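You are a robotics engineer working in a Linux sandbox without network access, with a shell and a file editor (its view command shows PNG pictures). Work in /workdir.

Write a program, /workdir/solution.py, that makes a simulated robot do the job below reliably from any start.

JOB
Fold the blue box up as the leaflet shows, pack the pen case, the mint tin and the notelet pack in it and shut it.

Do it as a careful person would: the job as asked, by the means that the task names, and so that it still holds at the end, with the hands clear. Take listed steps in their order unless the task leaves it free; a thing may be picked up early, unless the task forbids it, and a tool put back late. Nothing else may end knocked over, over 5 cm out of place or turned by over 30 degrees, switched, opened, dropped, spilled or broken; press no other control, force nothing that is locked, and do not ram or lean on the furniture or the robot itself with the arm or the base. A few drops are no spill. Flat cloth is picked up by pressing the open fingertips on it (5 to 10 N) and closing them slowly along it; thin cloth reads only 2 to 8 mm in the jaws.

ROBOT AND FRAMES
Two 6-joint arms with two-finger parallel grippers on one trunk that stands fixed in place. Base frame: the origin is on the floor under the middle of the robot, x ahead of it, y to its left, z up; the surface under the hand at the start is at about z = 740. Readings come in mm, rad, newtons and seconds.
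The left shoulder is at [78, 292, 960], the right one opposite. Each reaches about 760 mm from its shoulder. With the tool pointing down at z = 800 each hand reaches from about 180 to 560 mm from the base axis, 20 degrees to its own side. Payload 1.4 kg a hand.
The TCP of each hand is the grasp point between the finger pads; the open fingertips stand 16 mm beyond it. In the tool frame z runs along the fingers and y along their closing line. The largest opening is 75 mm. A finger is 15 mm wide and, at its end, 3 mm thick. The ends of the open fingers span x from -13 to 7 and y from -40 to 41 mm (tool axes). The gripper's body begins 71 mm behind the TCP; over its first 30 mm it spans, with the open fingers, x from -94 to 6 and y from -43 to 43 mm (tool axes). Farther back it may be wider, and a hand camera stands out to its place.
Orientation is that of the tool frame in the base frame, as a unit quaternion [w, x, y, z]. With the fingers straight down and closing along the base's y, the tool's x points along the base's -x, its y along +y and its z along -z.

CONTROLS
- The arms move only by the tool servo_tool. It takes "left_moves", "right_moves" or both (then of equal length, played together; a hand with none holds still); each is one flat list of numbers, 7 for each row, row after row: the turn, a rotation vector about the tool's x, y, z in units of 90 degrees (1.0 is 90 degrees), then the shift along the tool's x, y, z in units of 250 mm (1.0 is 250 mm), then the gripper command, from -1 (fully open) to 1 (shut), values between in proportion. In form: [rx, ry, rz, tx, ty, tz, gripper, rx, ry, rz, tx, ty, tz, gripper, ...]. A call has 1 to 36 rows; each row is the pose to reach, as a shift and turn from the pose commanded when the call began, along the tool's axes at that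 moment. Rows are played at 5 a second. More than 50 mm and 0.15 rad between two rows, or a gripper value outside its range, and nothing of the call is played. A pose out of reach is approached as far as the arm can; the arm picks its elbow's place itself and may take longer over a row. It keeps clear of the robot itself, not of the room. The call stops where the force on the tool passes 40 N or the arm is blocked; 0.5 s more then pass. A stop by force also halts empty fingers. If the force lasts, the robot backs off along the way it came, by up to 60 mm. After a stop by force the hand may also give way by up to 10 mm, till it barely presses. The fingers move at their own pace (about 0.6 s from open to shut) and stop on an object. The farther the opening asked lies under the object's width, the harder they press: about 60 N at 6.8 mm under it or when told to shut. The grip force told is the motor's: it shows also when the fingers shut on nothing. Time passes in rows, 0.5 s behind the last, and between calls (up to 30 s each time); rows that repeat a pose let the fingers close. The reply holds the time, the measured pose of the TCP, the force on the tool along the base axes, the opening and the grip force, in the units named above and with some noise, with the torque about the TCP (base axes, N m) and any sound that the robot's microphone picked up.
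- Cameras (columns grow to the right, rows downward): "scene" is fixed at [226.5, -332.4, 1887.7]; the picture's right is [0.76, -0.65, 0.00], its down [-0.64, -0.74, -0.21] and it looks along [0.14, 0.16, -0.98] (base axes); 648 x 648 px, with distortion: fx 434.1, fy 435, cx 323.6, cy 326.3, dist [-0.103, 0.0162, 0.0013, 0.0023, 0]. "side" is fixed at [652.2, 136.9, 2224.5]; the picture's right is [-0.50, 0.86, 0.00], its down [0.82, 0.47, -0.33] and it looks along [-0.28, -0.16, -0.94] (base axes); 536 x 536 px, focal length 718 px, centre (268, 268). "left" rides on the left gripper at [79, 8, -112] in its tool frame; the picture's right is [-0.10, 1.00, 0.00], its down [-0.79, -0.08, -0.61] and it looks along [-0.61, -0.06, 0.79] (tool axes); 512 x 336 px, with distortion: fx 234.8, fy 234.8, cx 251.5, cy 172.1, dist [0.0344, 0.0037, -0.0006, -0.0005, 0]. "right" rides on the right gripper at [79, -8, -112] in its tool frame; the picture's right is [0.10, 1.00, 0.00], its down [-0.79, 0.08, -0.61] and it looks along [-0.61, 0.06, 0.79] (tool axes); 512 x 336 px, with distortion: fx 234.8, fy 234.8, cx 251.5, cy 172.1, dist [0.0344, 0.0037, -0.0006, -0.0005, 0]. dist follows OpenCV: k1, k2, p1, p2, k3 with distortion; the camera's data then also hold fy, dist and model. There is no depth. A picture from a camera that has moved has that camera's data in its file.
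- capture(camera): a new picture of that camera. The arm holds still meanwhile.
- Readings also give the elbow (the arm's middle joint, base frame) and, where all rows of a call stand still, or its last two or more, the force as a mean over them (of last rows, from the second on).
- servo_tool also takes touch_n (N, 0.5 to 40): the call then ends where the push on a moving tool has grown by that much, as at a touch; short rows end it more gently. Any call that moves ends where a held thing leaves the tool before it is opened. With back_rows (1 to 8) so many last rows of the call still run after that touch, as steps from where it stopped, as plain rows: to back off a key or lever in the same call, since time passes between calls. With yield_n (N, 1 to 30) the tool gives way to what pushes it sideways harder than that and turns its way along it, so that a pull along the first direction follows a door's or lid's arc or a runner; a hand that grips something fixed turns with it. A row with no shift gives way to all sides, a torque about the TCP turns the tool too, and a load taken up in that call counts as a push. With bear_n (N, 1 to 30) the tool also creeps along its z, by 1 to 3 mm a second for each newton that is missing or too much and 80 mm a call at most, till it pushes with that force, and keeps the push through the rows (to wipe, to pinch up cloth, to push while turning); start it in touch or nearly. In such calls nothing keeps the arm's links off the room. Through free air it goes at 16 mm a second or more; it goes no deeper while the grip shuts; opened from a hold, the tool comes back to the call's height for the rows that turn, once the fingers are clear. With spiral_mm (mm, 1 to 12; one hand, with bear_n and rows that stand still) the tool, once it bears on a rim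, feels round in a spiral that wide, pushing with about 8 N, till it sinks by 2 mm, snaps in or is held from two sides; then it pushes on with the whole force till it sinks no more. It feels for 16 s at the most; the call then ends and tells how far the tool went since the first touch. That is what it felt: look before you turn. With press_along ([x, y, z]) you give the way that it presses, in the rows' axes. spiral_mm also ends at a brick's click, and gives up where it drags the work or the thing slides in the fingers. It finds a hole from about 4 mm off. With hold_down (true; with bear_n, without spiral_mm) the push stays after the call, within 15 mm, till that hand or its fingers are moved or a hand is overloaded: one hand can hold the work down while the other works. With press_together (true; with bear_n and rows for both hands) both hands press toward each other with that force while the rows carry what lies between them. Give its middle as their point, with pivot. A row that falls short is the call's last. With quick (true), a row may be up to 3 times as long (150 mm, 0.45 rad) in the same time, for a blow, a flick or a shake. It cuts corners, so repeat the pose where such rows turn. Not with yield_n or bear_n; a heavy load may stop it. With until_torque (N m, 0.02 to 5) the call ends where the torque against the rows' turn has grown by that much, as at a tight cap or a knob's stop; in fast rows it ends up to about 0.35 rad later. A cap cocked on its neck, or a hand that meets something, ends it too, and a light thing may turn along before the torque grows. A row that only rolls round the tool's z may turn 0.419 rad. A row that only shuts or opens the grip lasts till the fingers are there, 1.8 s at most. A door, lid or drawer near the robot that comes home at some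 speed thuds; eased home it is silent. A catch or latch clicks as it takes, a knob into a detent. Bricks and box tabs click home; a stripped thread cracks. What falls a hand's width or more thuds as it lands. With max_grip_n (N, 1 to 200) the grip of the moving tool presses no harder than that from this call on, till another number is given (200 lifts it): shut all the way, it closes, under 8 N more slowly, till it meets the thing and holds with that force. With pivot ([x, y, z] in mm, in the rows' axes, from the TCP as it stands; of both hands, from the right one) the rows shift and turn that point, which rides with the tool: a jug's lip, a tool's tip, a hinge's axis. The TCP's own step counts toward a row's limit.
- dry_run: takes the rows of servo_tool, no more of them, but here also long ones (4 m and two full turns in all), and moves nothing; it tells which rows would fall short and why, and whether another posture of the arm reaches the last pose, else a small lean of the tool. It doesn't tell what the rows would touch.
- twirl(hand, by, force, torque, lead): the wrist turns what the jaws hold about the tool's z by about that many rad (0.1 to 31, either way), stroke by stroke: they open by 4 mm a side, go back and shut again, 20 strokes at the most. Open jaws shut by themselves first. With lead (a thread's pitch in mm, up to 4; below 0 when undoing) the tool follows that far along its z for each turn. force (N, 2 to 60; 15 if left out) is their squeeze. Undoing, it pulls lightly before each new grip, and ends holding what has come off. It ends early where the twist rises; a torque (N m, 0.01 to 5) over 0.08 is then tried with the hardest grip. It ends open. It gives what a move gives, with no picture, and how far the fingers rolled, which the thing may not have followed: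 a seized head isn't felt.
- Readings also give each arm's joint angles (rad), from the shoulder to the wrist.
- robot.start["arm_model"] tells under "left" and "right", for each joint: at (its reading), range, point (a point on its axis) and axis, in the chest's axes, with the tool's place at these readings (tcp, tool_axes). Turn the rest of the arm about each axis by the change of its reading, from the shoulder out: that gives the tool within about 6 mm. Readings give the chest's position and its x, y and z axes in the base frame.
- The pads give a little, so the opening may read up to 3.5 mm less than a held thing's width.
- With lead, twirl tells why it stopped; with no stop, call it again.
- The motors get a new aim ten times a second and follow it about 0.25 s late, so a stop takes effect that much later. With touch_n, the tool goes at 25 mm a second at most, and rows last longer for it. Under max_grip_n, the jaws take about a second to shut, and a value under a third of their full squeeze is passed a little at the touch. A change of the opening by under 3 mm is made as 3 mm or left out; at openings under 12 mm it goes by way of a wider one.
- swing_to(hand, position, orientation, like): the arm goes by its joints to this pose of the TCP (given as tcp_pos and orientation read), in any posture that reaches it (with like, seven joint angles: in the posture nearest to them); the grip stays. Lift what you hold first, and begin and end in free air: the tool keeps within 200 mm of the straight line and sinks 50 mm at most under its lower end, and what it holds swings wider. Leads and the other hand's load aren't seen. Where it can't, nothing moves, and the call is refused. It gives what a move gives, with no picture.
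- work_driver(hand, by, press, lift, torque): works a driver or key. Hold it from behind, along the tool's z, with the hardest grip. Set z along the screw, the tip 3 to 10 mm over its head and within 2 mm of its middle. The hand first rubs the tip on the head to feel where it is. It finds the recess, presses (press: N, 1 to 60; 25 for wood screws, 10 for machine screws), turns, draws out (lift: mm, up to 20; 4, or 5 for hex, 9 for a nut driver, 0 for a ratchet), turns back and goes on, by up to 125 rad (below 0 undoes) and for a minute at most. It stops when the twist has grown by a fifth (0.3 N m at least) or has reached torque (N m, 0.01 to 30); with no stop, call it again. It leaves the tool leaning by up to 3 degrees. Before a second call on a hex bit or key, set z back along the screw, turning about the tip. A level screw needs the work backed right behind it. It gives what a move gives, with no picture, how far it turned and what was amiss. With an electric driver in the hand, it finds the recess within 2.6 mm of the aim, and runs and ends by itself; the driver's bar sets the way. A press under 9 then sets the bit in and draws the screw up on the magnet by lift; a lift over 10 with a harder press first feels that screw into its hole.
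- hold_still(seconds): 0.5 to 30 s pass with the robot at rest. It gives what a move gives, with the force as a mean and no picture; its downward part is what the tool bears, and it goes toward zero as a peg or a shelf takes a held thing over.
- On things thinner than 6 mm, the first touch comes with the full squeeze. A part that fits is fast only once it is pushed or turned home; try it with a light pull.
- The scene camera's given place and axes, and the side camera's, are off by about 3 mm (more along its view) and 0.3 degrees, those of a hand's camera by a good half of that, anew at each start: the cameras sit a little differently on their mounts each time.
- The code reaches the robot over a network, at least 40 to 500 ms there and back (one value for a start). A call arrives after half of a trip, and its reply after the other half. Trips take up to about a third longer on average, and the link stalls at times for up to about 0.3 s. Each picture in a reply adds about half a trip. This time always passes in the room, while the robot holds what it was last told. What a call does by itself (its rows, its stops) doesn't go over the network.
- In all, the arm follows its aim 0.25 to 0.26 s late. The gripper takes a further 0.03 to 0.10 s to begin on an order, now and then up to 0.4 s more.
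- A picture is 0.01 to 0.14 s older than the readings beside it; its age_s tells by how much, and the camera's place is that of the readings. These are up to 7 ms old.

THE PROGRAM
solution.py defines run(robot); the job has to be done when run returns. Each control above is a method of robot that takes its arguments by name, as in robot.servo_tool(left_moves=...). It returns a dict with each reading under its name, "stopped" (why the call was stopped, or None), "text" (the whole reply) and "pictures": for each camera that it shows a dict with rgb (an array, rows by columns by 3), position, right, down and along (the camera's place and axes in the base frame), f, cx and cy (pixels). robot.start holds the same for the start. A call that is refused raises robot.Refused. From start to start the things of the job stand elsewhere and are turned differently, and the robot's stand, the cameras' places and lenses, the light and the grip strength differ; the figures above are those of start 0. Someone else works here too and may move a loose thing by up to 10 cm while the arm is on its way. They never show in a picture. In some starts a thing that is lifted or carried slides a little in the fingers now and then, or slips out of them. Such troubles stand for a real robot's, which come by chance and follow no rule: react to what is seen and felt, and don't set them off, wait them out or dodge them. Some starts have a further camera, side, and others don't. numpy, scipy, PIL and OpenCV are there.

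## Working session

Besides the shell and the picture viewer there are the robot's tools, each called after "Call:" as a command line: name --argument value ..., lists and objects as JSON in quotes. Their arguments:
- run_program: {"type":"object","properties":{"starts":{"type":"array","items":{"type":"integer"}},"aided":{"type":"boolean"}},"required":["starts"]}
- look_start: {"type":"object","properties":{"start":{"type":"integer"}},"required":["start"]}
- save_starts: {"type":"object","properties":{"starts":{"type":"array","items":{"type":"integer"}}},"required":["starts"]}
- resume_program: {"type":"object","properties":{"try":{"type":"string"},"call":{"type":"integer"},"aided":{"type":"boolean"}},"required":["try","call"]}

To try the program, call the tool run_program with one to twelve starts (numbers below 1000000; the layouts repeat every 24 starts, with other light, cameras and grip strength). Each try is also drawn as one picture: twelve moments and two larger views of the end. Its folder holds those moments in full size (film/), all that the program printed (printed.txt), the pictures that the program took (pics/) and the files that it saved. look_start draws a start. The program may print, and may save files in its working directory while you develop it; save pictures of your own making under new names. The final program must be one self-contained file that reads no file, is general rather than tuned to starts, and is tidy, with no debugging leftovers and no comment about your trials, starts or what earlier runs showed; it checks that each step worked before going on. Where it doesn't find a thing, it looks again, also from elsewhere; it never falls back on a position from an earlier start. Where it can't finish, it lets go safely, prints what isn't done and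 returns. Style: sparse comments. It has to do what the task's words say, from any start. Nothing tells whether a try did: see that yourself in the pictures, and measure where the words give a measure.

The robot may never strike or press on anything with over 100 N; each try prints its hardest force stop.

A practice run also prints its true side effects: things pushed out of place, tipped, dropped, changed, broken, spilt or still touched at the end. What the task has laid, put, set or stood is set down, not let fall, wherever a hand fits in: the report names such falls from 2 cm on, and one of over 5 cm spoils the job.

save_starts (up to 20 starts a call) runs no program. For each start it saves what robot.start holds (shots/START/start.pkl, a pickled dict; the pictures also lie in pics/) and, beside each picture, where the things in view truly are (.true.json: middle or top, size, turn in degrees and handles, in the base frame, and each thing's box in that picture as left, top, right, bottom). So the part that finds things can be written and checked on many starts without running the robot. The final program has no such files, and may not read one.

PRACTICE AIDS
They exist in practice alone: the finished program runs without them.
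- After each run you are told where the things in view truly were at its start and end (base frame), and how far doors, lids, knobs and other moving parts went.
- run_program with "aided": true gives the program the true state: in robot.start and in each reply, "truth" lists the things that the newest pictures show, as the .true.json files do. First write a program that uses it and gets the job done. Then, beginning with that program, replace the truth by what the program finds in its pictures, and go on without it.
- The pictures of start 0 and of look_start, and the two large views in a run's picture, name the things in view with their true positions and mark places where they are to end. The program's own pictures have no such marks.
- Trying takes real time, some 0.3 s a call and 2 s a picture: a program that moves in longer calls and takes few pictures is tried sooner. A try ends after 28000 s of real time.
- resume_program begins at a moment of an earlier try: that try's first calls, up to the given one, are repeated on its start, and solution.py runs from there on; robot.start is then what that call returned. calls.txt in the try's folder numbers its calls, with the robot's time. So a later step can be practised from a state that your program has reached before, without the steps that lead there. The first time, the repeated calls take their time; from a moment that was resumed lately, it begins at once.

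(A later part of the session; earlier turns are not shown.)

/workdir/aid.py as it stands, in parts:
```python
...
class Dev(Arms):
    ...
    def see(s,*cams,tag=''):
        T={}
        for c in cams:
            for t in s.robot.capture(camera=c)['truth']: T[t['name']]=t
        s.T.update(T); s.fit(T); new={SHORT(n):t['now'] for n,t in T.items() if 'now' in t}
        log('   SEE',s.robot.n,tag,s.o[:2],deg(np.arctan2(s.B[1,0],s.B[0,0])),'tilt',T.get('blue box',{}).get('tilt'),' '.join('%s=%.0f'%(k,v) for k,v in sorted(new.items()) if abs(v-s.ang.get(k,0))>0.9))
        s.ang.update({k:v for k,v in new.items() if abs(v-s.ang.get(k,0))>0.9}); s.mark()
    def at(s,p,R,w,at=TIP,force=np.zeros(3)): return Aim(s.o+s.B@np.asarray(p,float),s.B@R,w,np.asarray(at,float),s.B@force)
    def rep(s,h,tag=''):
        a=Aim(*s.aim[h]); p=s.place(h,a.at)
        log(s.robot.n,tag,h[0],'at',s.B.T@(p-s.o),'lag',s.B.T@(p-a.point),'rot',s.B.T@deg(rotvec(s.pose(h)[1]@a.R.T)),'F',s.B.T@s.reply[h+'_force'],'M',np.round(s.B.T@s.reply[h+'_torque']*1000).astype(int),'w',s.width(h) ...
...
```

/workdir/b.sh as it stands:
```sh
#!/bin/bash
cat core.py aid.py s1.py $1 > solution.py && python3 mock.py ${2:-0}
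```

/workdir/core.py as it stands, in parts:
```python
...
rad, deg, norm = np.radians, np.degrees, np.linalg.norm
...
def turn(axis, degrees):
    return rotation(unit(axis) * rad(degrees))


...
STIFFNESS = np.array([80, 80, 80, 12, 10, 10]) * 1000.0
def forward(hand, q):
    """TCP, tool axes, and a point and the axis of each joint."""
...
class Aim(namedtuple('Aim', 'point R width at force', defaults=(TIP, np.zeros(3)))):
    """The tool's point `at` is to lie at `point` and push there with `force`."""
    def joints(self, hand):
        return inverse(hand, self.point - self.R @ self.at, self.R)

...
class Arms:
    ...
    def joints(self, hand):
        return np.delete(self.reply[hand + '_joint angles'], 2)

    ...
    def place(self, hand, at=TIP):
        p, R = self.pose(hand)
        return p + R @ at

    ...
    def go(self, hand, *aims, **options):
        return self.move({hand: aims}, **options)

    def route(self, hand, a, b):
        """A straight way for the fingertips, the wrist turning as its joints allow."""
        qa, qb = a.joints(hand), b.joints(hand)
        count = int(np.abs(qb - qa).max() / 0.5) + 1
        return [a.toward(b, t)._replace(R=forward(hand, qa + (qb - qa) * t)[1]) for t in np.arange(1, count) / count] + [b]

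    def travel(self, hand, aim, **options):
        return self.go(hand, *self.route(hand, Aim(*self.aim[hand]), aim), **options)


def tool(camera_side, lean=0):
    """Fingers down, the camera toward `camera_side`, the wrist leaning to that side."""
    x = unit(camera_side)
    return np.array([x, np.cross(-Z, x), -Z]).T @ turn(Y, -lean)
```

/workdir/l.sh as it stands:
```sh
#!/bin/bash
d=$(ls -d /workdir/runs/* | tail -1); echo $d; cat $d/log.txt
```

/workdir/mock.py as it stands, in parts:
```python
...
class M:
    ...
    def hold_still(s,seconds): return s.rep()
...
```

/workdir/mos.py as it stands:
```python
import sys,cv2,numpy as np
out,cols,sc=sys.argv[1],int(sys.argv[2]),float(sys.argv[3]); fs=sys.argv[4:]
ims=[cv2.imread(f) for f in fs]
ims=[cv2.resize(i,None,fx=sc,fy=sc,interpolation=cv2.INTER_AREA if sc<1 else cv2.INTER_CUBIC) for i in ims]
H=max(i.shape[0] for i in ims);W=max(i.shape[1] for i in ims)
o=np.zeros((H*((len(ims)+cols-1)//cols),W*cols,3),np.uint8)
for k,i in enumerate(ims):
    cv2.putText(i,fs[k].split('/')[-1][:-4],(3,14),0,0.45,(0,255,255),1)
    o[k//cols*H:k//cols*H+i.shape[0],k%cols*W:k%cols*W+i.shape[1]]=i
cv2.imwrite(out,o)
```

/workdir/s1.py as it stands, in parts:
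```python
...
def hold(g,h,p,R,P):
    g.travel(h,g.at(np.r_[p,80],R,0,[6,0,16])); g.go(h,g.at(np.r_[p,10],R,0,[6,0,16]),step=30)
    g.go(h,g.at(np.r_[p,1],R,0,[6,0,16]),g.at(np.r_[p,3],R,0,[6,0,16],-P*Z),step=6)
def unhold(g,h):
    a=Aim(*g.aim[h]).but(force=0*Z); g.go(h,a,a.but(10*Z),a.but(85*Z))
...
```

Call:
resume_program --try "021_start0" --call 216 --aided true

```text
start 0: the program ran to its end; ended at 703 s after 73 calls; force stops 0; side effects: welcome roll is still touched; welcome inner is still touched; picture: runs/022_start0/film.png
truly, at the start (base frame, mm): blue box middle [401.0, -12.0, 741.0], turned 161.0 degrees; pen case middle [265.0, -463.0, 750.0], turned 86.0 degrees; blue box inside top [400.0, -13.0, 743.0], turned 161.0 degrees; mint tin middle [258.0, 321.0, 750.0], turned -10.0 degrees; notelet pack middle [460.0, 296.0, 749.0], turned -165.0 degrees; blue box right front ear middle [324.0, 138.0, 741.0], turned to -0.0 degrees (shut 90.0, open 0.0); blue box wall top middle [447.0, 124.0, 741.0], turned to -0.0 degrees (shut 90.0, open 0.0); blue box inner wall middle [455.0, 149.0, 741.0], turned to 0.0 degrees (shut 90.0, open 0.0); blue box front wall middle [438.0, 98.0, 741.0], turned to -0.0 degrees (shut 90.0, open 0.0); blue box right side middle [287.0, 27.0, 741.0], turned to 0.0 degrees (shut 90.0, open 0.0); blue box right back ear middle [250.0, -83.0, 741.0], turned to 0.0 degrees (shut 90.0, open 0.0); blue box back wall middle [364.0, -122.0, 741.0], turned to -0.0 degrees (shut 90.0, open 0.0); blue box right lid wing middle [223.0, -194.0, 741.0], turned to 0.0 degrees (shut 90.0, open 0.0); blue box left front ear middle [553.0, 61.0, 741.0], turned to -0.0 degrees (shut 90.0, open 0.0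); blue box lid middle [329.0, -226.0, 741.0], turned to 0.0 degrees (shut 90.0, open 0.0); blue box left side middle [515.0, -50.0, 741.0], turned to 0.0 degrees (shut 90.0, open 0.0)
truly, at the end (base frame, mm): blue box middle [363.0, 22.0, 742.0], turned 165.0 degrees; pen case middle [265.0, -463.0, 750.0], turned 86.0 degrees; blue box inside top [363.0, 21.0, 743.0], turned 165.0 degrees; mint tin middle [258.0, 321.0, 750.0], turned -10.0 degrees; notelet pack middle [460.0, 296.0, 749.0], turned -165.0 degrees; blue box inner wall middle [398.0, 152.0, 764.0], turned to 98.6 degrees (shut 90.0, open 0.0); blue box front wall middle [393.0, 134.0, 741.0], turned to -0.1 degrees (shut 90.0, open 0.0); blue box right front ear middle [320.0, 127.0, 767.0], turned to 87.6 degrees (shut 90.0, open 0.0); blue box left front ear middle [453.0, 91.0, 768.0], turned to 87.1 degrees (shut 90.0, open 0.0); blue box right side middle [269.0, 48.0, 766.0], turned to 86.8 degrees (shut 90.0, open 0.0); blue box left side middle [458.0, -3.0, 766.0], turned to 85.6 degrees (shut 90.0, open 0.0); blue box right back ear middle [271.0, -46.0, 767.0], turned to 85.9 degrees (shut 90.0, open 0.0); blue box left back ear middle [409.0, -84.0, 767.0], turned to 85.2 degrees (shut 90.0, open 0.0); blue box back wall middle [333.0, -89.0, 742.0], turned to -0.1 degrees (shut 90.0, open 0.0); blue box lid flap middle [277.0, -299.0, 741.0], turned to 0.0 degrees (shut 90.0, open 0.0); blue box lid middle [305.0, -196.0, 741.0], turned to 0.0 degrees (shut 90.0, open 0.0)
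truly, parts that move: blue box right front ear turns from 90 (shut) to 0 (open) degrees: -0 at the start, -8.4 to 148.5 on the way, 87.6 at the end; blue box wall top turns from 90 (shut) to 0 (open) degrees: -0 at the start, -0 to 26.6 on the way, 20.2 at the end; blue box inner wall turns from 90 (shut) to 0 (open) degrees: 0 at the start, -1.2 to 98.6 on the way, 98.6 at the end; blue box front wall turns from 90 (shut) to 0 (open) degrees: -0 at the start, -1 to 0.7 on the way, -0.1 at the end; blue box right side turns from 90 (shut) to 0 (open) degrees: 0 at the start, 0 to 112.4 on the way, 86.8 at the end; blue box right back ear turns from 90 (shut) to 0 (open) degrees: 0 at the start, -8.7 to 147.2 on the way, 85.9 at the end; blue box back wall turns from 90 (shut) to 0 (open) degrees: -0 at the start, -2.4 to 0.5 on the way, -0.1 at the end; blue box right lid wing turns from 90 (shut) to 0 (open) degrees: 0 at the start, 0 to 0.5 on the way, 0.4 at the end
```

```bash
cd /workdir && ./l.sh
```

```text
/workdir/runs/022_start0
ear 1 1 [  4.8 -37.7]
221 ear pinch r at [ 97.4 136.8  26.1] lag [1.4 6.6 2.1] rot [ 1.4 -0.6 -0. ] F [-0.1 -0.7  0. ] M [ -9  70 -70] w 2.2 30.7
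223 ('ear', 1, 1) r at [50.1 90.9 26. ] lag [-5.4  1.1  2. ] rot [ 0.2  0.7 -0.9] F [-0.6  1.6  0.3] M [ 198  107 -130] w 2.2 31.1
   SEE 224  [365.5  25. ] 164.3 tilt 0 RBE=87 RS=90
   SEE 227  [365.2  25. ] 164.4 tilt 0 RBE=45 RS=86
ear 1 1 [-51.5  12.1]
229 ear pinch r at [ 76.4 109.5  24.8] lag [1.2 1.2 0.8] rot [ 0.1 -1.  -0. ] F [-0.5 -0.4  1.1] M [-175  107   10] w 2.2 30.9
231 ('ear', 1, 1) r at [80.6 61.  23.5] lag [-1.5 -1.6 -0.5] rot [-0.1 -0.1 -0.9] F [ 0.3 -0.4  0.2] M [ 564  210 -170] w 2.6 32.0
   SEE 232  [366.   23.4] 164.8 tilt 0 FW=-1 RBE=147 RS=87
   SEE 235  [366.   23.4] 164.8 tilt 0 FW=-0 RBE=86
ear -1 -1 [ 37.  -60.7]
241 ear pinch l at [ -58.8 -102.1   25.2] lag [-0.8  0.6  1.2] rot [0.4 0.2 0.2] F [-3.   0.1  0.8] M [185 -33  20] w 2.6 31.4
243 ('ear', -1, -1) l at [-75.4 -52.9  24.3] lag [ 0.5 -0.6  0.3] rot [-1.5  0.1 -1.6] F [2.6 0.8 0.3] M [-479  -68 -100] w 2.6 31.7
   SEE 244  [366.   23.3] 164.8 tilt 0 BW=-2 L=2 LFE=148 LS=88
   SEE 247  [366.   23.3] 164.8 tilt 0 BW=-0 L=0 LFE=88 LS=86
ear 1 -1 [-60.7  17.7]
249 ear pinch l at [  96.4 -118.7   23.2] lag [-0.1 -0.4 -0.8] rot [-0.   0.1 -0. ] F [-0.3 -0.1 -0.3] M [ 32 -43 -10] w 2.2 31.3
251 ('ear', 1, -1) l at [ 79.6 -59.2  24.2] lag [-2.5  3.4  0.2] rot [0.3 0.4 0.4] F [1.3 2.  0.7] M [-266  104  110] w 2.2 31.8
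   SEE 252  [365.8  23.4] 164.8 tilt 0 RFE=148 RS=89
   SEE 255  [365.8  23.4] 164.8 tilt 0 RFE=88 RS=87
261 shut l at [   8.3 -131.4   -3.8] lag [ 8.3 -4.4 -6.8] rot [-0.5 -1.6  0.1] F [ 1.5 -0.1 25. ] M [612 -41   0] w 63.0 14.2
263 tilted l at [   5.7 -132.3   -3.3] lag [ 5.7 -5.3 -6.3] rot [ 0.2 -1.1  0.5] F [ 0.8 -2.3 19.1] M [434   4  40] w 48.0 15.2
   SEE 264  [365.   22.2] 164.9 tilt 0 IW=14 WT=24
   SEE 266  [364.   20.2] 164.9 tilt 0 IW=-1 WT=7
269 shut l at [   4.4 -141.4   -2.1] lag [ 4.4 -4.4 -5.1] rot [-0.7 -1.1  0.2] F [ 1.7 -0.1 17.8] M [501  63 120] w 48.6 12.4
271 tilted l at [   3.8 -145.8    4. ] lag [ 3.8 -8.8  1. ] rot [-0.9 -0.8  0.7] F [-0.2 -0.1 16.5] M [380 -63  90] w 35.8 20.7
   SEE 272  [364.2  21.8] 165.0 tilt 0 IW=28 WT=17
   SEE 274  [364.   21.2] 164.9 tilt 0 IW=10 WT=8
277 shut l at [   4.7 -140.3   -1.6] lag [ 4.7 -3.3 -4.6] rot [-0.3 -0.9  0.2] F [ 0.1  0.5 15.1] M [459 -11 150] w 46.1 9.8
279 tilted l at [   4.6 -142.9    5.5] lag [ 4.6 -5.9  2.5] rot [-1.2 -0.7  0.4] F [ 2.1 -1.7 16.9] M [309  83  80] w 30.7 20.9
   SEE 280  [364.   22.6] 165.0 tilt 0 IW=50 WT=14
   SEE 282  [363.2  19.8] 165.0 tilt 0 IW=23 WT=9
285 shut l at [   4.3 -135.3   -1.7] lag [ 4.3  1.7 -4.7] rot [ 0.4 -0.7  0.3] F [-2.2  1.7 16.8] M [694  -1  10] w 40.0 8.8
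287 tilted l at [   4.  -128.8   -7.1] lag [  4.    8.2 -10.1] rot [ 3.  -0.7  0.3] F [ 0.6 -0.3 12.5] M [130 -59 -20] w 2.2 33.6
   SEE 288  [363.4  22.2] 165.1 tilt 0 IW=99 WT=20
   SEE 289  [363.4  22.2] 165.1 tilt 0 
```

```bash
cd /workdir && cat > e13.py <<'EOF'
def run(robot):
    g=Dev(robot,resume=('022_start0',289)); h='left'; R0=tool(X,15); sy=np.sign(R0[1,1]); P=[6,0,16]
    def C(t,w,r=22): return g.at([0,-91.6-55*np.cos(rad(t)),1.5+55*np.sin(rad(t))+r],R0,w,P)
    g.go(h,C(0,0,5),C(0,30,6),C(0,30,6),C(0,30),C(0,0),rest=2,max_grip_n=40); g.see(h)
    hold(g,'right',[0,35],tool(Y,40),22); g.see(h)
    for ts in((10,20,30),(45,60),(75,92)):
        g.go(h,*[C(t,0) for t in ts],step=8); g.rep(h,ts[-1]); g.see(h)
    g.robot.hold_still(seconds=3)
    g.go(h,C(70,0),C(55,0),C(55,36),rest=2); g.go(h,C(55,36,75)); g.see(h,'right')
    def A(v,z,w,cmd=None): return g.at([0,v,z],R0,w if cmd is None else cmd,[6,sy*w/2,16])
    g.go(h,A(-165,120,45),A(-165,70,45))
    for v,z in((-100,74),(-75,74),(-60,70),(-56,52),(-58,35),(-62,20)):
        g.go(h,A(v,z,45),step=8); g.rep(h,(v,z)); g.see('right')
    for w in(30,20): g.go(h,A(-95+w,18,w),rest=1); g.rep(h,w); g.see('right')
    g.go(h,A(-83.2,18,10,0),rest=3,max_grip_n=30); g.rep(h,'shut'); g.see('right',h)
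    g.go(h,A(-68,18,40),rest=2); g.go(h,A(-68,100,40)); g.see('right',h)
    unhold(g,'right'); g.see('side')
EOF
./b.sh e13.py
```

```text
mock ok 23
```

Call:
resume_program --try "022_start0" --call 289 --aided true

```text
start 0: the program ran to its end; ended at 750 s after 43 calls; force stops 0; side effects: none; picture: runs/023_start0/film.png
truly, at the start (base frame, mm): blue box middle [401.0, -12.0, 741.0], turned 161.0 degrees; pen case middle [265.0, -463.0, 750.0], turned 86.0 degrees; blue box inside top [400.0, -13.0, 743.0], turned 161.0 degrees; mint tin middle [258.0, 321.0, 750.0], turned -10.0 degrees; notelet pack middle [460.0, 296.0, 749.0], turned -165.0 degrees; blue box right front ear middle [324.0, 138.0, 741.0], turned to -0.0 degrees (shut 90.0, open 0.0); blue box wall top middle [447.0, 124.0, 741.0], turned to -0.0 degrees (shut 90.0, open 0.0); blue box inner wall middle [455.0, 149.0, 741.0], turned to 0.0 degrees (shut 90.0, open 0.0); blue box front wall middle [438.0, 98.0, 741.0], turned to -0.0 degrees (shut 90.0, open 0.0); blue box right side middle [287.0, 27.0, 741.0], turned to 0.0 degrees (shut 90.0, open 0.0); blue box right back ear middle [250.0, -83.0, 741.0], turned to 0.0 degrees (shut 90.0, open 0.0); blue box back wall middle [364.0, -122.0, 741.0], turned to -0.0 degrees (shut 90.0, open 0.0); blue box right lid wing middle [223.0, -194.0, 741.0], turned to 0.0 degrees (shut 90.0, open 0.0); blue box left front ear middle [553.0, 61.0, 741.0], turned to -0.0 degrees (shut 90.0, open 0.0); blue box lid middle [329.0, -226.0, 741.0], turned to 0.0 degrees (shut 90.0, open 0.0); blue box left side middle [515.0, -50.0, 741.0], turned to 0.0 degrees (shut 90.0, open 0.0)
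truly, at the end (base frame, mm): blue box middle [363.0, 21.0, 741.0], turned 164.0 degrees; pen case middle [265.0, -463.0, 750.0], turned 86.0 degrees; blue box inside top [363.0, 19.0, 743.0], turned 164.0 degrees; mint tin middle [258.0, 321.0, 750.0], turned -10.0 degrees; notelet pack middle [460.0, 296.0, 749.0], turned -165.0 degrees; blue box inner wall middle [398.0, 143.0, 790.0], turned to 80.1 degrees (shut 90.0, open 0.0); blue box wall top middle [400.0, 152.0, 767.0], turned to 10.3 degrees (shut 90.0, open 0.0); blue box front wall middle [394.0, 129.0, 753.0], turned to 29.2 degrees (shut 90.0, open 0.0); blue box right back ear middle [271.0, -47.0, 767.0], turned to 85.8 degrees (shut 90.0, open 0.0); blue box right front ear middle [321.0, 125.0, 767.0], turned to 88.2 degrees (shut 90.0, open 0.0); blue box left front ear middle [454.0, 88.0, 768.0], turned to 87.7 degrees (shut 90.0, open 0.0); blue box left back ear middle [408.0, -86.0, 768.0], turned to 85.0 degrees (shut 90.0, open 0.0); blue box back wall middle [332.0, -91.0, 742.0], turned to 0.1 degrees (shut 90.0, open 0.0); blue box right side middle [269.0, 47.0, 766.0], turned to 86.2 degrees (shut 90.0, open 0.0); blue box left side middle [458.0, -6.0, 766.0], turned to 85.0 degrees (shut 90.0, open 0.0); blue box lid middle [303.0, -197.0, 742.0], turned to -0.1 degrees (shut 90.0, open 0.0)
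truly, parts that move: blue box right front ear turns from 90 (shut) to 0 (open) degrees: -0 at the start, -0 to 148.5 on the way, 88.2 at the end; blue box wall top turns from 90 (shut) to 0 (open) degrees: -0 at the start, -0 to 26.6 on the way, 10.3 at the end; blue box inner wall turns from 90 (shut) to 0 (open) degrees: 0 at the start, -1.2 to 139.8 on the way, 80.1 at the end; blue box front wall turns from 90 (shut) to 0 (open) degrees: -0 at the start, -1 to 65.9 on the way, 29.2 at the end; blue box right side turns from 90 (shut) to 0 (open) degrees: 0 at the start, 0 to 89.5 on the way, 86.2 at the end; blue box right back ear turns from 90 (shut) to 0 (open) degrees: 0 at the start, 0 to 147.2 on the way, 85.8 at the end; blue box back wall turns from 90 (shut) to 0 (open) degrees: -0 at the start, -2.4 to 0.2 on the way, 0.1 at the end; blue box right lid wing turns from 90 (shut) to 0 (open) degrees: 0 at the start, 0 to 0.5 on the way, 0.4 at the end
```

```bash
cd /workdir && ./l.sh
```

```text
/workdir/runs/023_start0
   SEE 291  [363.4  20.4] 164.2 tilt 0 IW=75 RFE=87 WT=14
   SEE 295  [363.8  20.4] 164.3 tilt 0 
296 30 l at [   2.1 -141.2   40.6] lag [  2.1  -1.9 -10.4] rot [-0.1 -0.7 -0. ] F [ 0.4 -0.2 -5.7] M [ -1 446  10] w 2.2 36.6
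   SEE 297  [363.8  20.4] 164.3 tilt 0 FW=20 IW=57 WT=13
298 60 l at [   2.2 -127.2   59.8] lag [  2.2  -8.1 -11.4] rot [-1.5 -0.8  0. ] F [-1.5 -1.6 -5.7] M [-53  79 -20] w 2.2 36.8
   SEE 299  [363.6  20.6] 164.2 tilt 0 FW=44 IW=38 WT=9
300 92 l at [   2.2 -108.7   71.5] lag [  2.2 -19.   -7. ] rot [-3.6 -0.7  0.1] F [ 0.1 -3.6 -5.3] M [-111 -270  -80] w 2.2 36.9
   SEE 301  [363.4  20.8] 164.4 tilt 0 FW=66 IW=23 WT=6
   SEE 306  [363.4  20.8] 164.4 tilt 0 FW=35 IW=41 WT=8
308 (-100, 74) l at [  -0.4 -105.5   75.9] lag [-0.4 -5.5  1.9] rot [-0.9  0.2  0.2] F [ 3.1 -2.2  1.3] M [ -4  51 -50] w 44.8 0.0
   SEE 309  [363.4  20.8] 164.4 tilt 0 FW=48 IW=65 WT=13
310 (-75, 74) l at [ -0.8 -83.4  75.2] lag [-0.8 -8.4  1.2] rot [-1.4  0.3  0.4] F [ 3.4 -2.5  0.2] M [-19  67 -30] w 44.8 0.1
   SEE 311  [363.4  20.8] 164.4 tilt 0 FW=59 IW=71 WT=15
312 (-60, 70) l at [ -0.2 -66.9  72.3] lag [-0.2 -6.9  2.3] rot [-1.2  0.5  0.3] F [ 4.6 -3.3  1. ] M [-22   4 -50] w 44.8 0.3
   SEE 313  [363.4  20.8] 164.4 tilt 0 FW=41 IW=65 WT=13
314 (-56, 52) l at [ -3.2 -63.   59. ] lag [-3.2 -7.   7. ] rot [-1.2  0.8  0.3] F [ 0.7 -1.9  2.4] M [-27 -91 -30] w 44.8 0.2
   SEE 315  [363.4  20.8] 164.4 tilt 0 FW=42 IW=77 WT=16
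316 (-58, 35) l at [ -2.7 -63.6  44.1] lag [-2.7 -5.6  9.1] rot [-1.3  0.8  0.3] F [ 2.3 -2.   5.1] M [ -40 -115   10] w 44.8 1.6
   SEE 317  [363.4  20.8] 164.4 tilt 0 FW=33 IW=100 WT=20
318 (-62, 20) l at [ -3.  -66.7  28.7] lag [-3.  -4.7  8.7] rot [-1.4  0.7  0.3] F [ 3.  -1.4  5.4] M [-113 -115   10] w 44.8 1.0
   SEE 319  [363.4  20.8] 164.4 tilt 0 FW=21 IW=123
320 30 l at [ -2.9 -76.   25.7] lag [ -2.9 -11.    7.7] rot [-2.   0.6  0.2] F [ 1.3 -1.9  3.6] M [-61 -79 -20] w 30.4 1.2
   SEE 321  [363.4  20.8] 164.4 tilt 0 FW=26 IW=132 LFE=89 RFE=89 WT=21
322 20 l at [ -3.6 -81.5  25.1] lag [-3.6 -6.5  7.1] rot [-2.   0.9  0. ] F [-0.6 -0.3  3. ] M [-125  -35   40] w 19.8 0.6
   SEE 323  [363.4  20.8] 164.4 tilt 0 IW=135
324 shut l at [ -3.7 -88.4  23.6] lag [-3.7 -5.2  5.6] rot [-1.6  0.8  0.3] F [ 2.5 -0.7  1.6] M [-85   7   0] w 0.0 34.4
   SEE 326  [363.4  20.8] 164.4 tilt 0 FW=31 IW=140 LFE=92 RFE=92 WT=19
   SEE 330  [363.4  20.8] 164.4 tilt 0 FW=29 IW=80 LBE=85 LFE=88 RFE=88 WT=10
   SEE 332  [363.4  20.8] 164.4 tilt 0 
```

```bash
cd /workdir && python3 - <<'EOF'
s=open('core.py').read()
s=s.replace('''    def route(self''','''    def wanted(self, hand):
        """The push that would bring the soft arm to where it is aimed."""
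        aim = Aim(*self.aim[hand])
        points, axes = forward(hand, aim.joints(hand))[2:]
        levers = np.cross(axes, aim.point - points)
        softness = levers.T @ (levers / STIFFNESS[:, None])
        return aim.force + np.linalg.solve(softness, aim.point - self.place(hand, aim.at))

    def route(self''')
open('core.py','w').write(s)
EOF
cat > e14.py <<'EOF'
def run(robot):
    g=Dev(robot,resume=('023_start0',332)); h='left'; R0=tool(X,15); sy=np.sign(R0[1,1])
    hold(g,'right',[0,65],tool(Y,35),22); g.see(h)
    def B(v,z,t,w,F=np.zeros(3),cmd=None): return g.at([0,v,z],turn(X,t)@R0,w if cmd is None else cmd,[6,-sy*w/2,16],F)
    g.travel(h,B(-150,90,25,75)); g.go(h,B(-145,18,25,75))
    for v,z,t,f in((-125,28,25,2),(-110,36,25,4),(-93,38,28,6)):
        g.go(h,B(v,z,t,75,f*Y),step=8); g.rep(h,(v,z)); g.see('right')
    for k in range(2):
        F=g.B.T@g.wanted(h); F[1]=min(F[1],11); g.go(h,B(-93,38,30,75,F)); g.rep(h,F); g.see('right')
    F=F*Y
    for z,t,w in((38,30,40),(38,15,39),(38,0,38),(26,0,35),(14,0,30),(14,0,22)):
        g.go(h,B(-93,z,t,w,F-3*Z*(t<20)),step=6); g.rep(h,(z,t,w)); g.see('right')
    g.go(h,B(-93,14,0,10,-3*Z,0),rest=2,max_grip_n=30); g.rep(h,'shut'); g.see('right',h)
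    g.go(h,B(-108,14,0,40),rest=2); g.go(h,B(-108,100,0,40)); g.see('right',h)
    unhold(g,'right'); g.see('side')
EOF
./b.sh e14.py
```

```text
mock ok 20
```

Call:
resume_program --try "023_start0" --call 332 --aided true

```text
start 0: the program ran to its end; ended at 780 s after 37 calls; force stops 0; side effects: none; picture: runs/024_start0/film.png
truly, at the start (base frame, mm): blue box middle [401.0, -12.0, 741.0], turned 161.0 degrees; pen case middle [265.0, -463.0, 750.0], turned 86.0 degrees; blue box inside top [400.0, -13.0, 743.0], turned 161.0 degrees; mint tin middle [258.0, 321.0, 750.0], turned -10.0 degrees; notelet pack middle [460.0, 296.0, 749.0], turned -165.0 degrees; blue box right front ear middle [324.0, 138.0, 741.0], turned to -0.0 degrees (shut 90.0, open 0.0); blue box wall top middle [447.0, 124.0, 741.0], turned to -0.0 degrees (shut 90.0, open 0.0); blue box inner wall middle [455.0, 149.0, 741.0], turned to 0.0 degrees (shut 90.0, open 0.0); blue box front wall middle [438.0, 98.0, 741.0], turned to -0.0 degrees (shut 90.0, open 0.0); blue box right side middle [287.0, 27.0, 741.0], turned to 0.0 degrees (shut 90.0, open 0.0); blue box right back ear middle [250.0, -83.0, 741.0], turned to 0.0 degrees (shut 90.0, open 0.0); blue box back wall middle [364.0, -122.0, 741.0], turned to -0.0 degrees (shut 90.0, open 0.0); blue box right lid wing middle [223.0, -194.0, 741.0], turned to 0.0 degrees (shut 90.0, open 0.0); blue box left front ear middle [553.0, 61.0, 741.0], turned to -0.0 degrees (shut 90.0, open 0.0); blue box lid middle [329.0, -226.0, 741.0], turned to 0.0 degrees (shut 90.0, open 0.0); blue box left side middle [515.0, -50.0, 741.0], turned to 0.0 degrees (shut 90.0, open 0.0)
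truly, at the end (base frame, mm): blue box middle [364.0, 20.0, 741.0], turned 164.0 degrees; pen case middle [265.0, -463.0, 750.0], turned 86.0 degrees; blue box inside top [363.0, 19.0, 743.0], turned 164.0 degrees; mint tin middle [258.0, 321.0, 750.0], turned -10.0 degrees; notelet pack middle [460.0, 296.0, 749.0], turned -165.0 degrees; blue box inner wall middle [392.0, 119.0, 797.0], turned to 80.4 degrees (shut 90.0, open 0.0); blue box wall top middle [397.0, 138.0, 783.0], turned to 18.2 degrees (shut 90.0, open 0.0); blue box front wall middle [393.0, 123.0, 761.0], turned to 52.0 degrees (shut 90.0, open 0.0); blue box right back ear middle [271.0, -47.0, 767.0], turned to 85.8 degrees (shut 90.0, open 0.0); blue box back wall middle [332.0, -91.0, 742.0], turned to 0.1 degrees (shut 90.0, open 0.0); blue box left back ear middle [408.0, -86.0, 767.0], turned to 85.0 degrees (shut 90.0, open 0.0); blue box left front ear middle [455.0, 88.0, 768.0], turned to 87.7 degrees (shut 90.0, open 0.0); blue box right front ear middle [322.0, 125.0, 767.0], turned to 88.2 degrees (shut 90.0, open 0.0); blue box right side middle [270.0, 47.0, 766.0], turned to 86.9 degrees (shut 90.0, open 0.0); blue box left side middle [458.0, -6.0, 766.0], turned to 85.8 degrees (shut 90.0, open 0.0); blue box lid middle [302.0, -197.0, 742.0], turned to -0.2 degrees (shut 90.0, open 0.0)
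truly, parts that move: blue box right front ear turns from 90 (shut) to 0 (open) degrees: -0 at the start, -0 to 91.8 on the way, 88.2 at the end; blue box wall top turns from 90 (shut) to 0 (open) degrees: -0 at the start, -0 to 40.6 on the way, 18.2 at the end; blue box inner wall turns from 90 (shut) to 0 (open) degrees: 0 at the start, 0 to 139.8 on the way, 80.4 at the end; blue box front wall turns from 90 (shut) to 0 (open) degrees: -0 at the start, -0.1 to 90.6 on the way, 52 at the end; blue box right side turns from 90 (shut) to 0 (open) degrees: 0 at the start, 0 to 87.2 on the way, 86.9 at the end; blue box right back ear turns from 90 (shut) to 0 (open) degrees: 0 at the start, 0 to 85.9 on the way, 85.8 at the end; blue box back wall turns from 90 (shut) to 0 (open) degrees: -0 at the start, -0.1 to 0.3 on the way, 0.1 at the end; blue box right lid wing turns from 90 (shut) to 0 (open) degrees: 0 at the start, 0 to 0.4 on the way, 0.4 at the end
```

```bash
cd /workdir && ./l.sh
```

```text
/workdir/runs/024_start0
   SEE 336  [363.4  20.8] 164.4 tilt 0 
339 (-125, 28) l at [   1.3 -125.5   27.5] lag [ 1.3 -0.5 -0.5] rot [ 0.4 -0.2 -0.1] F [ 0.7 -2.9 -2.5] M [-85  80 -20] w 74.9 0.9
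   SEE 340  [363.4  20.8] 164.4 tilt 0 FW=42
341 (-110, 36) l at [   1.6 -106.4   36.2] lag [1.6 3.6 0.2] rot [ 1.2 -0.3 -0.2] F [-1.5 -3.9 -1.9] M [-97  14 -70] w 74.9 0.7
   SEE 342  [363.4  20.8] 164.4 tilt 0 FW=66
343 (-93, 38) l at [  1.2 -88.4  39.1] lag [1.2 4.6 1.1] rot [ 0.8 -0.2 -0.6] F [ 2.6 -4.9 -1.1] M [-147   42  -10] w 74.9 0.5
   SEE 344  [363.4  20.8] 164.4 tilt 0 FW=91 LFE=91 RFE=91
345 [-0.1  5.1 -0.1] l at [  1.8 -89.1  38.8] lag [1.8 3.9 0.8] rot [ 0.2 -0.3 -0.5] F [-0.  -2.1 -1.3] M [-183   22   10] w 74.9 0.5
   SEE 346  [363.4  20.8] 164.4 tilt 0 
347 [-0.3  4.4 -0.2] l at [  1.7 -89.5  38.7] lag [1.7 3.5 0.7] rot [ 0.1 -0.3 -0.5] F [ 1.4 -1.8 -0.7] M [-166   37   80] w 74.9 0.4
   SEE 348  [363.4  20.8] 164.4 tilt 0 RFE=90
349 (38, 30, 40) l at [  0.7 -87.1  42.5] lag [0.7 5.9 4.5] rot [ 0.8 -0.  -0.5] F [ 0.4 -2.6 -1.8] M [ 25  59 -10] w 46.1 2.0
   SEE 350  [363.6  20. ] 164.3 tilt 0 RS=86
351 (38, 15, 39) l at [  1.3 -90.2  37.9] lag [ 1.3  2.8 -0.1] rot [ 1.2 -0.4 -0.4] F [-0.2 -4.7  2.6] M [ -8 -44 -20] w 38.4 0.4
   SEE 352  [363.6  20. ] 164.3 tilt 0 IW=90
353 (38, 0, 38) l at [  1.2 -89.3  37.5] lag [ 1.2  3.7 -0.5] rot [ 1.3 -0.3  0. ] F [ 3.9 -5.5  2.3] M [ -5  19 -70] w 38.7 1.5
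   SEE 354  [363.6  20. ] 164.3 tilt 0 IW=102
355 (26, 0, 35) l at [  0.9 -88.6  32. ] lag [0.9 4.4 6. ] rot [ 0.8 -0.4 -0.2] F [ 0.7 -2.2  5.3] M [-161  -56  -30] w 35.8 1.6
   SEE 356  [363.6  20. ] 164.3 tilt 0 IW=111
357 (14, 0, 30) l at [  0.2 -89.1  24.8] lag [ 0.2  3.9 10.8] rot [ 0.6 -0.1 -0.3] F [ 4.3 -3.9  8.3] M [-149  -62   70] w 29.4 4.1
   SEE 358  [363.6  20. ] 164.3 tilt 0 IW=121
359 (14, 0, 22) l at [ -0.6 -88.3  24.9] lag [-0.6  4.7 10.9] rot [ 0.4 -0.   0.1] F [ 3.8 -4.1  9.6] M [-41  72 110] w 23.4 9.6
   SEE 360  [363.6  20. ] 164.3 tilt 0 IW=125 LFE=90
361 shut l at [ -1.  -89.6  24.6] lag [-1.   3.4 10.6] rot [0.5 0.1 0.6] F [-0.8  1.3  8.3] M [101 -65 110] w 14.7 23.9
   SEE 363  [363.6  20. ] 164.3 tilt 0 LS=87 RS=87 WT=41
   SEE 367  [363.6  20. ] 164.3 tilt 0 FW=52 IW=80 LFE=88 LS=86 RFE=88 WT=18
   SEE 369  [364.   20.4] 164.1 tilt 0 
```

```bash
cd /workdir && P=runs/024_start0/pics; L=($(ls $P/*.png)); echo ${#L[@]}; python3 mos.py v/a.png 2 1.3 ${L[3]} ${L[12]} ${L[13]} ${L[15]}; cat > e15.py <<'EOF'
def run(robot):
    g=Dev(robot,resume=('024_start0',363)); h='left'; R0=tool(X,15); sy=np.sign(R0[1,1])
    def B(v,z,t,w,F=np.zeros(3),cmd=None): return g.at([0,v,z],turn(X,t)@R0,w if cmd is None else cmd,[6,-sy*w/2,16],F)
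    g.go(h,B(-91,20,0,12,-3*Z,0),rest=2,max_grip_n=200); g.rep(h,'shut'); g.see('right')
    for t,f in((0,15),(-6,15),(6,15),(-6,25),(0,25)):
        g.go(h,B(-91,20,t,12,-f*Z,0)); g.rep(h,(t,f)); g.see('right')
    g.go(h,B(-91,20,0,12,cmd=0),B(-106,20,0,40),rest=2); g.go(h,B(-106,100,0,40)); g.see('right',h)
EOF
./b.sh e15.py
```

```text
18
mock ok 8
```

View /workdir/v/a.png

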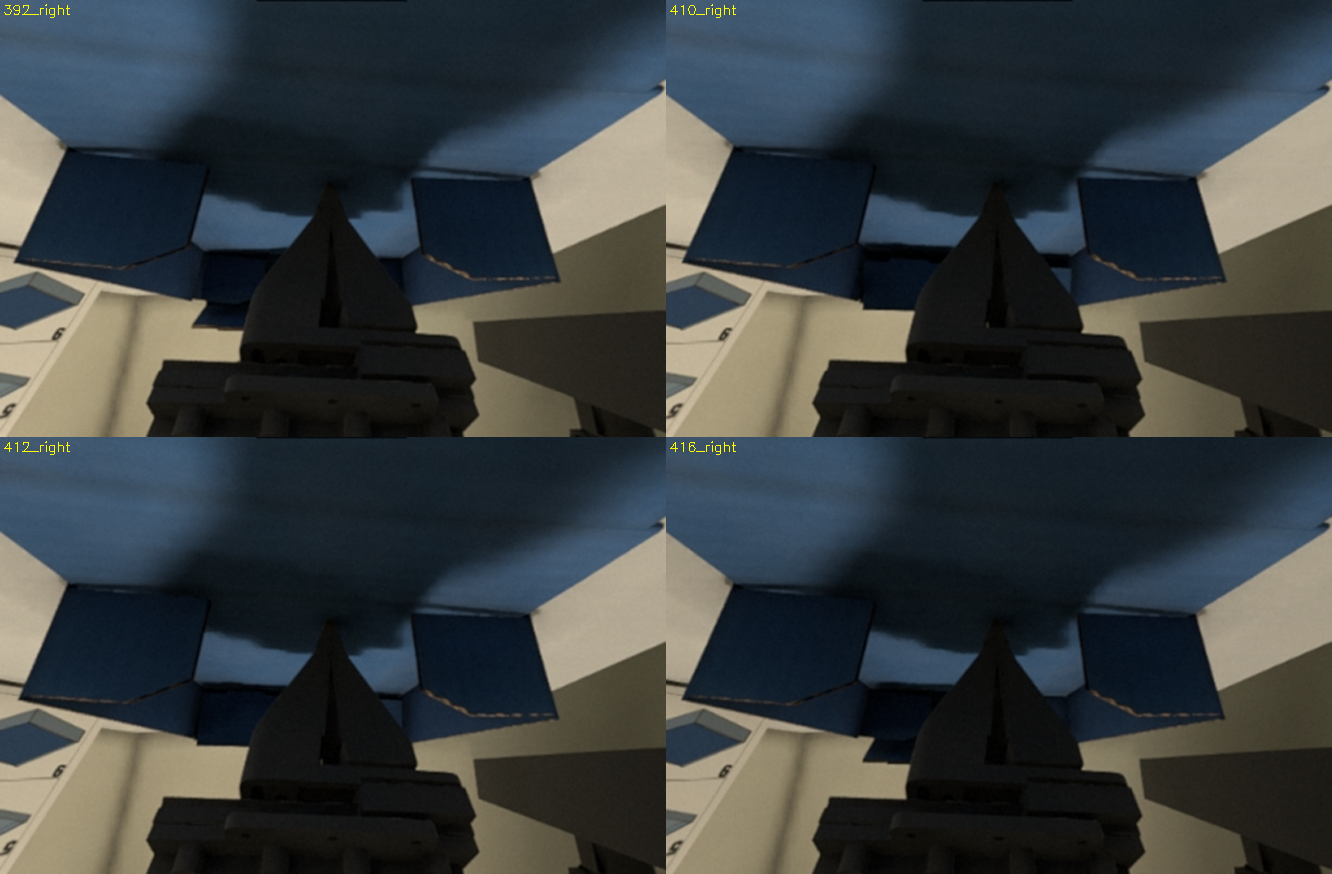

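Call:
resume_program --try "024_start0" --call 363 --aided true

```text
start 0: the program ran to its end; ended at 786 s after 16 calls; force stops 0; side effects: welcome is still touched; picture: runs/025_start0/film.png
truly, at the start (base frame, mm): blue box middle [401.0, -12.0, 741.0], turned 161.0 degrees; pen case middle [265.0, -463.0, 750.0], turned 86.0 degrees; blue box inside top [400.0, -13.0, 743.0], turned 161.0 degrees; mint tin middle [258.0, 321.0, 750.0], turned -10.0 degrees; notelet pack middle [460.0, 296.0, 749.0], turned -165.0 degrees; blue box right front ear middle [324.0, 138.0, 741.0], turned to -0.0 degrees (shut 90.0, open 0.0); blue box wall top middle [447.0, 124.0, 741.0], turned to -0.0 degrees (shut 90.0, open 0.0); blue box inner wall middle [455.0, 149.0, 741.0], turned to 0.0 degrees (shut 90.0, open 0.0); blue box front wall middle [438.0, 98.0, 741.0], turned to -0.0 degrees (shut 90.0, open 0.0); blue box right side middle [287.0, 27.0, 741.0], turned to 0.0 degrees (shut 90.0, open 0.0); blue box right back ear middle [250.0, -83.0, 741.0], turned to 0.0 degrees (shut 90.0, open 0.0); blue box back wall middle [364.0, -122.0, 741.0], turned to -0.0 degrees (shut 90.0, open 0.0); blue box right lid wing middle [223.0, -194.0, 741.0], turned to 0.0 degrees (shut 90.0, open 0.0); blue box left front ear middle [553.0, 61.0, 741.0], turned to -0.0 degrees (shut 90.0, open 0.0); blue box lid middle [329.0, -226.0, 741.0], turned to 0.0 degrees (shut 90.0, open 0.0); blue box left side middle [515.0, -50.0, 741.0], turned to 0.0 degrees (shut 90.0, open 0.0)
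truly, at the end (base frame, mm): blue box middle [364.0, 20.0, 741.0], turned 164.0 degrees; pen case middle [265.0, -463.0, 750.0], turned 86.0 degrees; blue box inside top [363.0, 18.0, 743.0], turned 164.0 degrees; mint tin middle [258.0, 321.0, 750.0], turned -10.0 degrees; notelet pack middle [460.0, 296.0, 749.0], turned -165.0 degrees; blue box back wall middle [332.0, -91.0, 742.0], turned to 0.2 degrees (shut 90.0, open 0.0); blue box right back ear middle [271.0, -47.0, 767.0], turned to 85.8 degrees (shut 90.0, open 0.0); blue box inner wall middle [390.0, 115.0, 793.0], turned to 80.5 degrees (shut 90.0, open 0.0); blue box left back ear middle [408.0, -86.0, 767.0], turned to 85.0 degrees (shut 90.0, open 0.0); blue box wall top middle [397.0, 137.0, 783.0], turned to 31.7 degrees (shut 90.0, open 0.0); blue box front wall middle [393.0, 122.0, 761.0], turned to 52.3 degrees (shut 90.0, open 0.0); blue box right front ear middle [322.0, 125.0, 767.0], turned to 88.1 degrees (shut 90.0, open 0.0); blue box left front ear middle [454.0, 87.0, 768.0], turned to 87.7 degrees (shut 90.0, open 0.0); blue box right side middle [269.0, 47.0, 766.0], turned to 86.9 degrees (shut 90.0, open 0.0); blue box left side middle [458.0, -7.0, 766.0], turned to 85.8 degrees (shut 90.0, open 0.0); blue box lid middle [302.0, -198.0, 742.0], turned to -0.2 degrees (shut 90.0, open 0.0)
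truly, parts that move: blue box right front ear turns from 90 (shut) to 0 (open) degrees: -0 at the start, -0 to 91.4 on the way, 88.1 at the end; blue box wall top turns from 90 (shut) to 0 (open) degrees: -0 at the start, -0 to 58.9 on the way, 31.7 at the end; blue box inner wall turns from 90 (shut) to 0 (open) degrees: 0 at the start, 0 to 125.5 on the way, 80.5 at the end; blue box front wall turns from 90 (shut) to 0 (open) degrees: -0 at the start, -0 to 90.7 on the way, 52.3 at the end; blue box right side turns from 90 (shut) to 0 (open) degrees: 0 at the start, 0 to 87.8 on the way, 86.9 at the end; blue box right back ear turns from 90 (shut) to 0 (open) degrees: 0 at the start, 0 to 85.8 on the way, 85.8 at the end; blue box back wall turns from 90 (shut) to 0 (open) degrees: -0 at the start, -0 to 0.3 on the way, 0.2 at the end; blue box right lid wing turns from 90 (shut) to 0 (open) degrees: 0 at the start, 0 to 0 on the way, 0 at the end
```

```bash
cd /workdir && ./l.sh
```

```text
/workdir/runs/025_start0
364 shut l at [ -0.3 -92.2  24.6] lag [-0.3 -1.2  4.6] rot [-0.2  0.   0.1] F [-1.8 -0.3  2. ] M [-132 -120    0] w 8.3 53.2
   SEE 365  [363.6  20. ] 164.3 tilt 0 IW=124 WT=55
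366 (0, 15) l at [  1.  -93.1  22.5] lag [ 1.  -2.1  2.5] rot [-0.3 -0.4  0.1] F [ 4.9 -1.5 14.5] M [-118  310  -10] w 8.0 52.6
   SEE 367  [363.6  20. ] 164.3 tilt 0 IW=123 WT=56
368 (-6, 15) l at [  1.5 -92.3  22.9] lag [ 1.5 -1.3  2.9] rot [ 2.7 -0.8  0.9] F [-0.7 -5.6 14.3] M [1146 -385 -140] w 8.6 55.6
   SEE 369  [363.8  20. ] 164.2 tilt 0 IW=121 WT=58
370 (6, 15) l at [  0.6 -94.5  21.9] lag [ 0.6 -3.5  1.9] rot [-3.1 -0.1 -0.5] F [-1.   5.3 16.5] M [-1160  -162   130] w 8.6 56.2
   SEE 371  [363.8  20. ] 164.2 tilt 0 WT=57
372 (-6, 25) l at [  2.6 -92.2  21. ] lag [ 2.6 -1.2  1. ] rot [ 3.3 -1.2  0.8] F [ 1.9 -6.  26.1] M [ 862 -109 -140] w 8.3 54.8
   SEE 373  [363.8  20. ] 164.2 tilt 0 WT=59
374 (0, 25) l at [  3.8 -93.3  19.9] lag [ 3.8 -2.3 -0.1] rot [-0.5 -1.   0.1] F [-1.6 -0.2 23.8] M [ -76 -281   80] w 8.0 53.0
   SEE 375  [363.8  20. ] 164.2 tilt 0 
   SEE 379  [363.8  20. ] 164.2 tilt 0 FW=52 IW=80 LFE=88 LS=86 RFE=88 WT=32
```

```bash
cd /workdir && cat > e16.py <<'EOF'
def run(robot):
    g=Dev(robot,resume=('023_start0',306)); h='left'; R0=tool(X,15); sy=np.sign(R0[1,1])
    def B(v,z,t,w,F=np.zeros(3),cmd=None): return g.at([0,v,z],turn(X,t)@R0,w if cmd is None else cmd,[6,-sy*w/2,16],F)
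    g.travel(h,B(-165,100,20,0)); g.go(h,B(-160,50,50,0),B(-150,20,50,0))
    g.go(h,*[B(-91.6-43*np.cos(rad(t))-1.5*np.sin(rad(t)),43*np.sin(rad(t)),50,0,f*Y) for t,f in((30,0),(50,1),(70,3),(90,6))],step=8); g.rep(h); g.see('right')
    F=7*Y
    for z,t,w in((42,55,46),(42,35,46),(41,18,42),(38,0,38),(26,0,33),(16,0,28),(16,0,20)):
        g.go(h,B(-93,z,t,w,F-np.interp(t+z,[16,38,80],[10,6,0])*Z),step=6); g.rep(h,(z,t,w)); g.see('right')
    g.go(h,B(-93,16,0,10,-6*Z,0),rest=2,max_grip_n=25); g.rep(h,'shut'); g.see('right',h)
    g.go(h,B(-93,16,0,10,-6*Z,0),rest=2,max_grip_n=200); g.rep(h,'shut'); g.see('right')
    g.go(h,B(-93,16,0,10),B(-103,16,0,30),rest=2); g.go(h,B(-103,100,0,30)); g.see('right',h)
    unhold(g,'right'); g.see('side')
EOF
./b.sh e16.py
```

```text
mock ok 15
```

Call:
resume_program --try "023_start0" --call 306 --aided true

```text
start 0: the program ran to its end; ended at 756 s after 29 calls; force stops 1, the hardest at 40 N; side effects: none; picture: runs/026_start0/film.png
truly, at the start (base frame, mm): blue box middle [401.0, -12.0, 741.0], turned 161.0 degrees; pen case middle [265.0, -463.0, 750.0], turned 86.0 degrees; blue box inside top [400.0, -13.0, 743.0], turned 161.0 degrees; mint tin middle [258.0, 321.0, 750.0], turned -10.0 degrees; notelet pack middle [460.0, 296.0, 749.0], turned -165.0 degrees; blue box right front ear middle [324.0, 138.0, 741.0], turned to -0.0 degrees (shut 90.0, open 0.0); blue box wall top middle [447.0, 124.0, 741.0], turned to -0.0 degrees (shut 90.0, open 0.0); blue box inner wall middle [455.0, 149.0, 741.0], turned to 0.0 degrees (shut 90.0, open 0.0); blue box front wall middle [438.0, 98.0, 741.0], turned to -0.0 degrees (shut 90.0, open 0.0); blue box right side middle [287.0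, 27.0, 741.0], turned to 0.0 degrees (shut 90.0, open 0.0); blue box right back ear middle [250.0, -83.0, 741.0], turned to 0.0 degrees (shut 90.0, open 0.0); blue box back wall middle [364.0, -122.0, 741.0], turned to -0.0 degrees (shut 90.0, open 0.0); blue box right lid wing middle [223.0, -194.0, 741.0], turned to 0.0 degrees (shut 90.0, open 0.0); blue box left front ear middle [553.0, 61.0, 741.0], turned to -0.0 degrees (shut 90.0, open 0.0); blue box lid middle [329.0, -226.0, 741.0], turned to 0.0 degrees (shut 90.0, open 0.0); blue box left side middle [515.0, -50.0, 741.0], turned to 0.0 degrees (shut 90.0, open 0.0)
truly, at the end (base frame, mm): blue box middle [362.0, -5.0, 741.0], turned 161.0 degrees; pen case middle [265.0, -463.0, 750.0], turned 86.0 degrees; blue box inside top [361.0, -6.0, 743.0], turned 161.0 degrees; mint tin middle [258.0, 321.0, 750.0], turned -10.0 degrees; notelet pack middle [460.0, 296.0, 749.0], turned -165.0 degrees; blue box inner wall middle [395.0, 92.0, 798.0], turned to 72.1 degrees (shut 90.0, open 0.0); blue box wall top middle [401.0, 111.0, 783.0], turned to 26.2 degrees (shut 90.0, open 0.0); blue box front wall middle [396.0, 96.0, 760.0], turned to 51.6 degrees (shut 90.0, open 0.0); blue box left front ear middle [456.0, 58.0, 768.0], turned to 87.7 degrees (shut 90.0, open 0.0); blue box right front ear middle [325.0, 102.0, 767.0], turned to 88.2 degrees (shut 90.0, open 0.0); blue box left side middle [455.0, -36.0, 766.0], turned to 85.8 degrees (shut 90.0, open 0.0); blue box right side middle [269.0, 27.0, 766.0], turned to 86.9 degrees (shut 90.0, open 0.0); blue box left back ear middle [400.0, -114.0, 767.0], turned to 84.9 degrees (shut 90.0, open 0.0); blue box right back ear middle [265.0, -67.0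, 767.0], turned to 85.7 degrees (shut 90.0, open 0.0); blue box back wall middle [324.0, -114.0, 741.0], turned to -0.0 degrees (shut 90.0, open 0.0); blue box lid middle [289.0, -219.0, 741.0], turned to 0.0 degrees (shut 90.0, open 0.0)
truly, parts that move: blue box right front ear turns from 90 (shut) to 0 (open) degrees: -0 at the start, -0 to 110.4 on the way, 88.2 at the end; blue box wall top turns from 90 (shut) to 0 (open) degrees: -0 at the start, -0 to 56.1 on the way, 26.2 at the end; blue box inner wall turns from 90 (shut) to 0 (open) degrees: 0 at the start, 0 to 124.7 on the way, 72.1 at the end; blue box front wall turns from 90 (shut) to 0 (open) degrees: -0 at the start, -0.1 to 91.3 on the way, 51.6 at the end; blue box right side turns from 90 (shut) to 0 (open) degrees: 0 at the start, 0 to 87.6 on the way, 86.9 at the end; blue box right back ear turns from 90 (shut) to 0 (open) degrees: 0 at the start, 0 to 85.9 on the way, 85.7 at the end; blue box back wall turns from 90 (shut) to 0 (open) degrees: -0 at the start, -0.4 to 3.4 on the way, -0 at the end; blue box right lid wing turns from 90 (shut) to 0 (open) degrees: 0 at the start, 0 to 0.4 on the way, 0.4 at the end
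```

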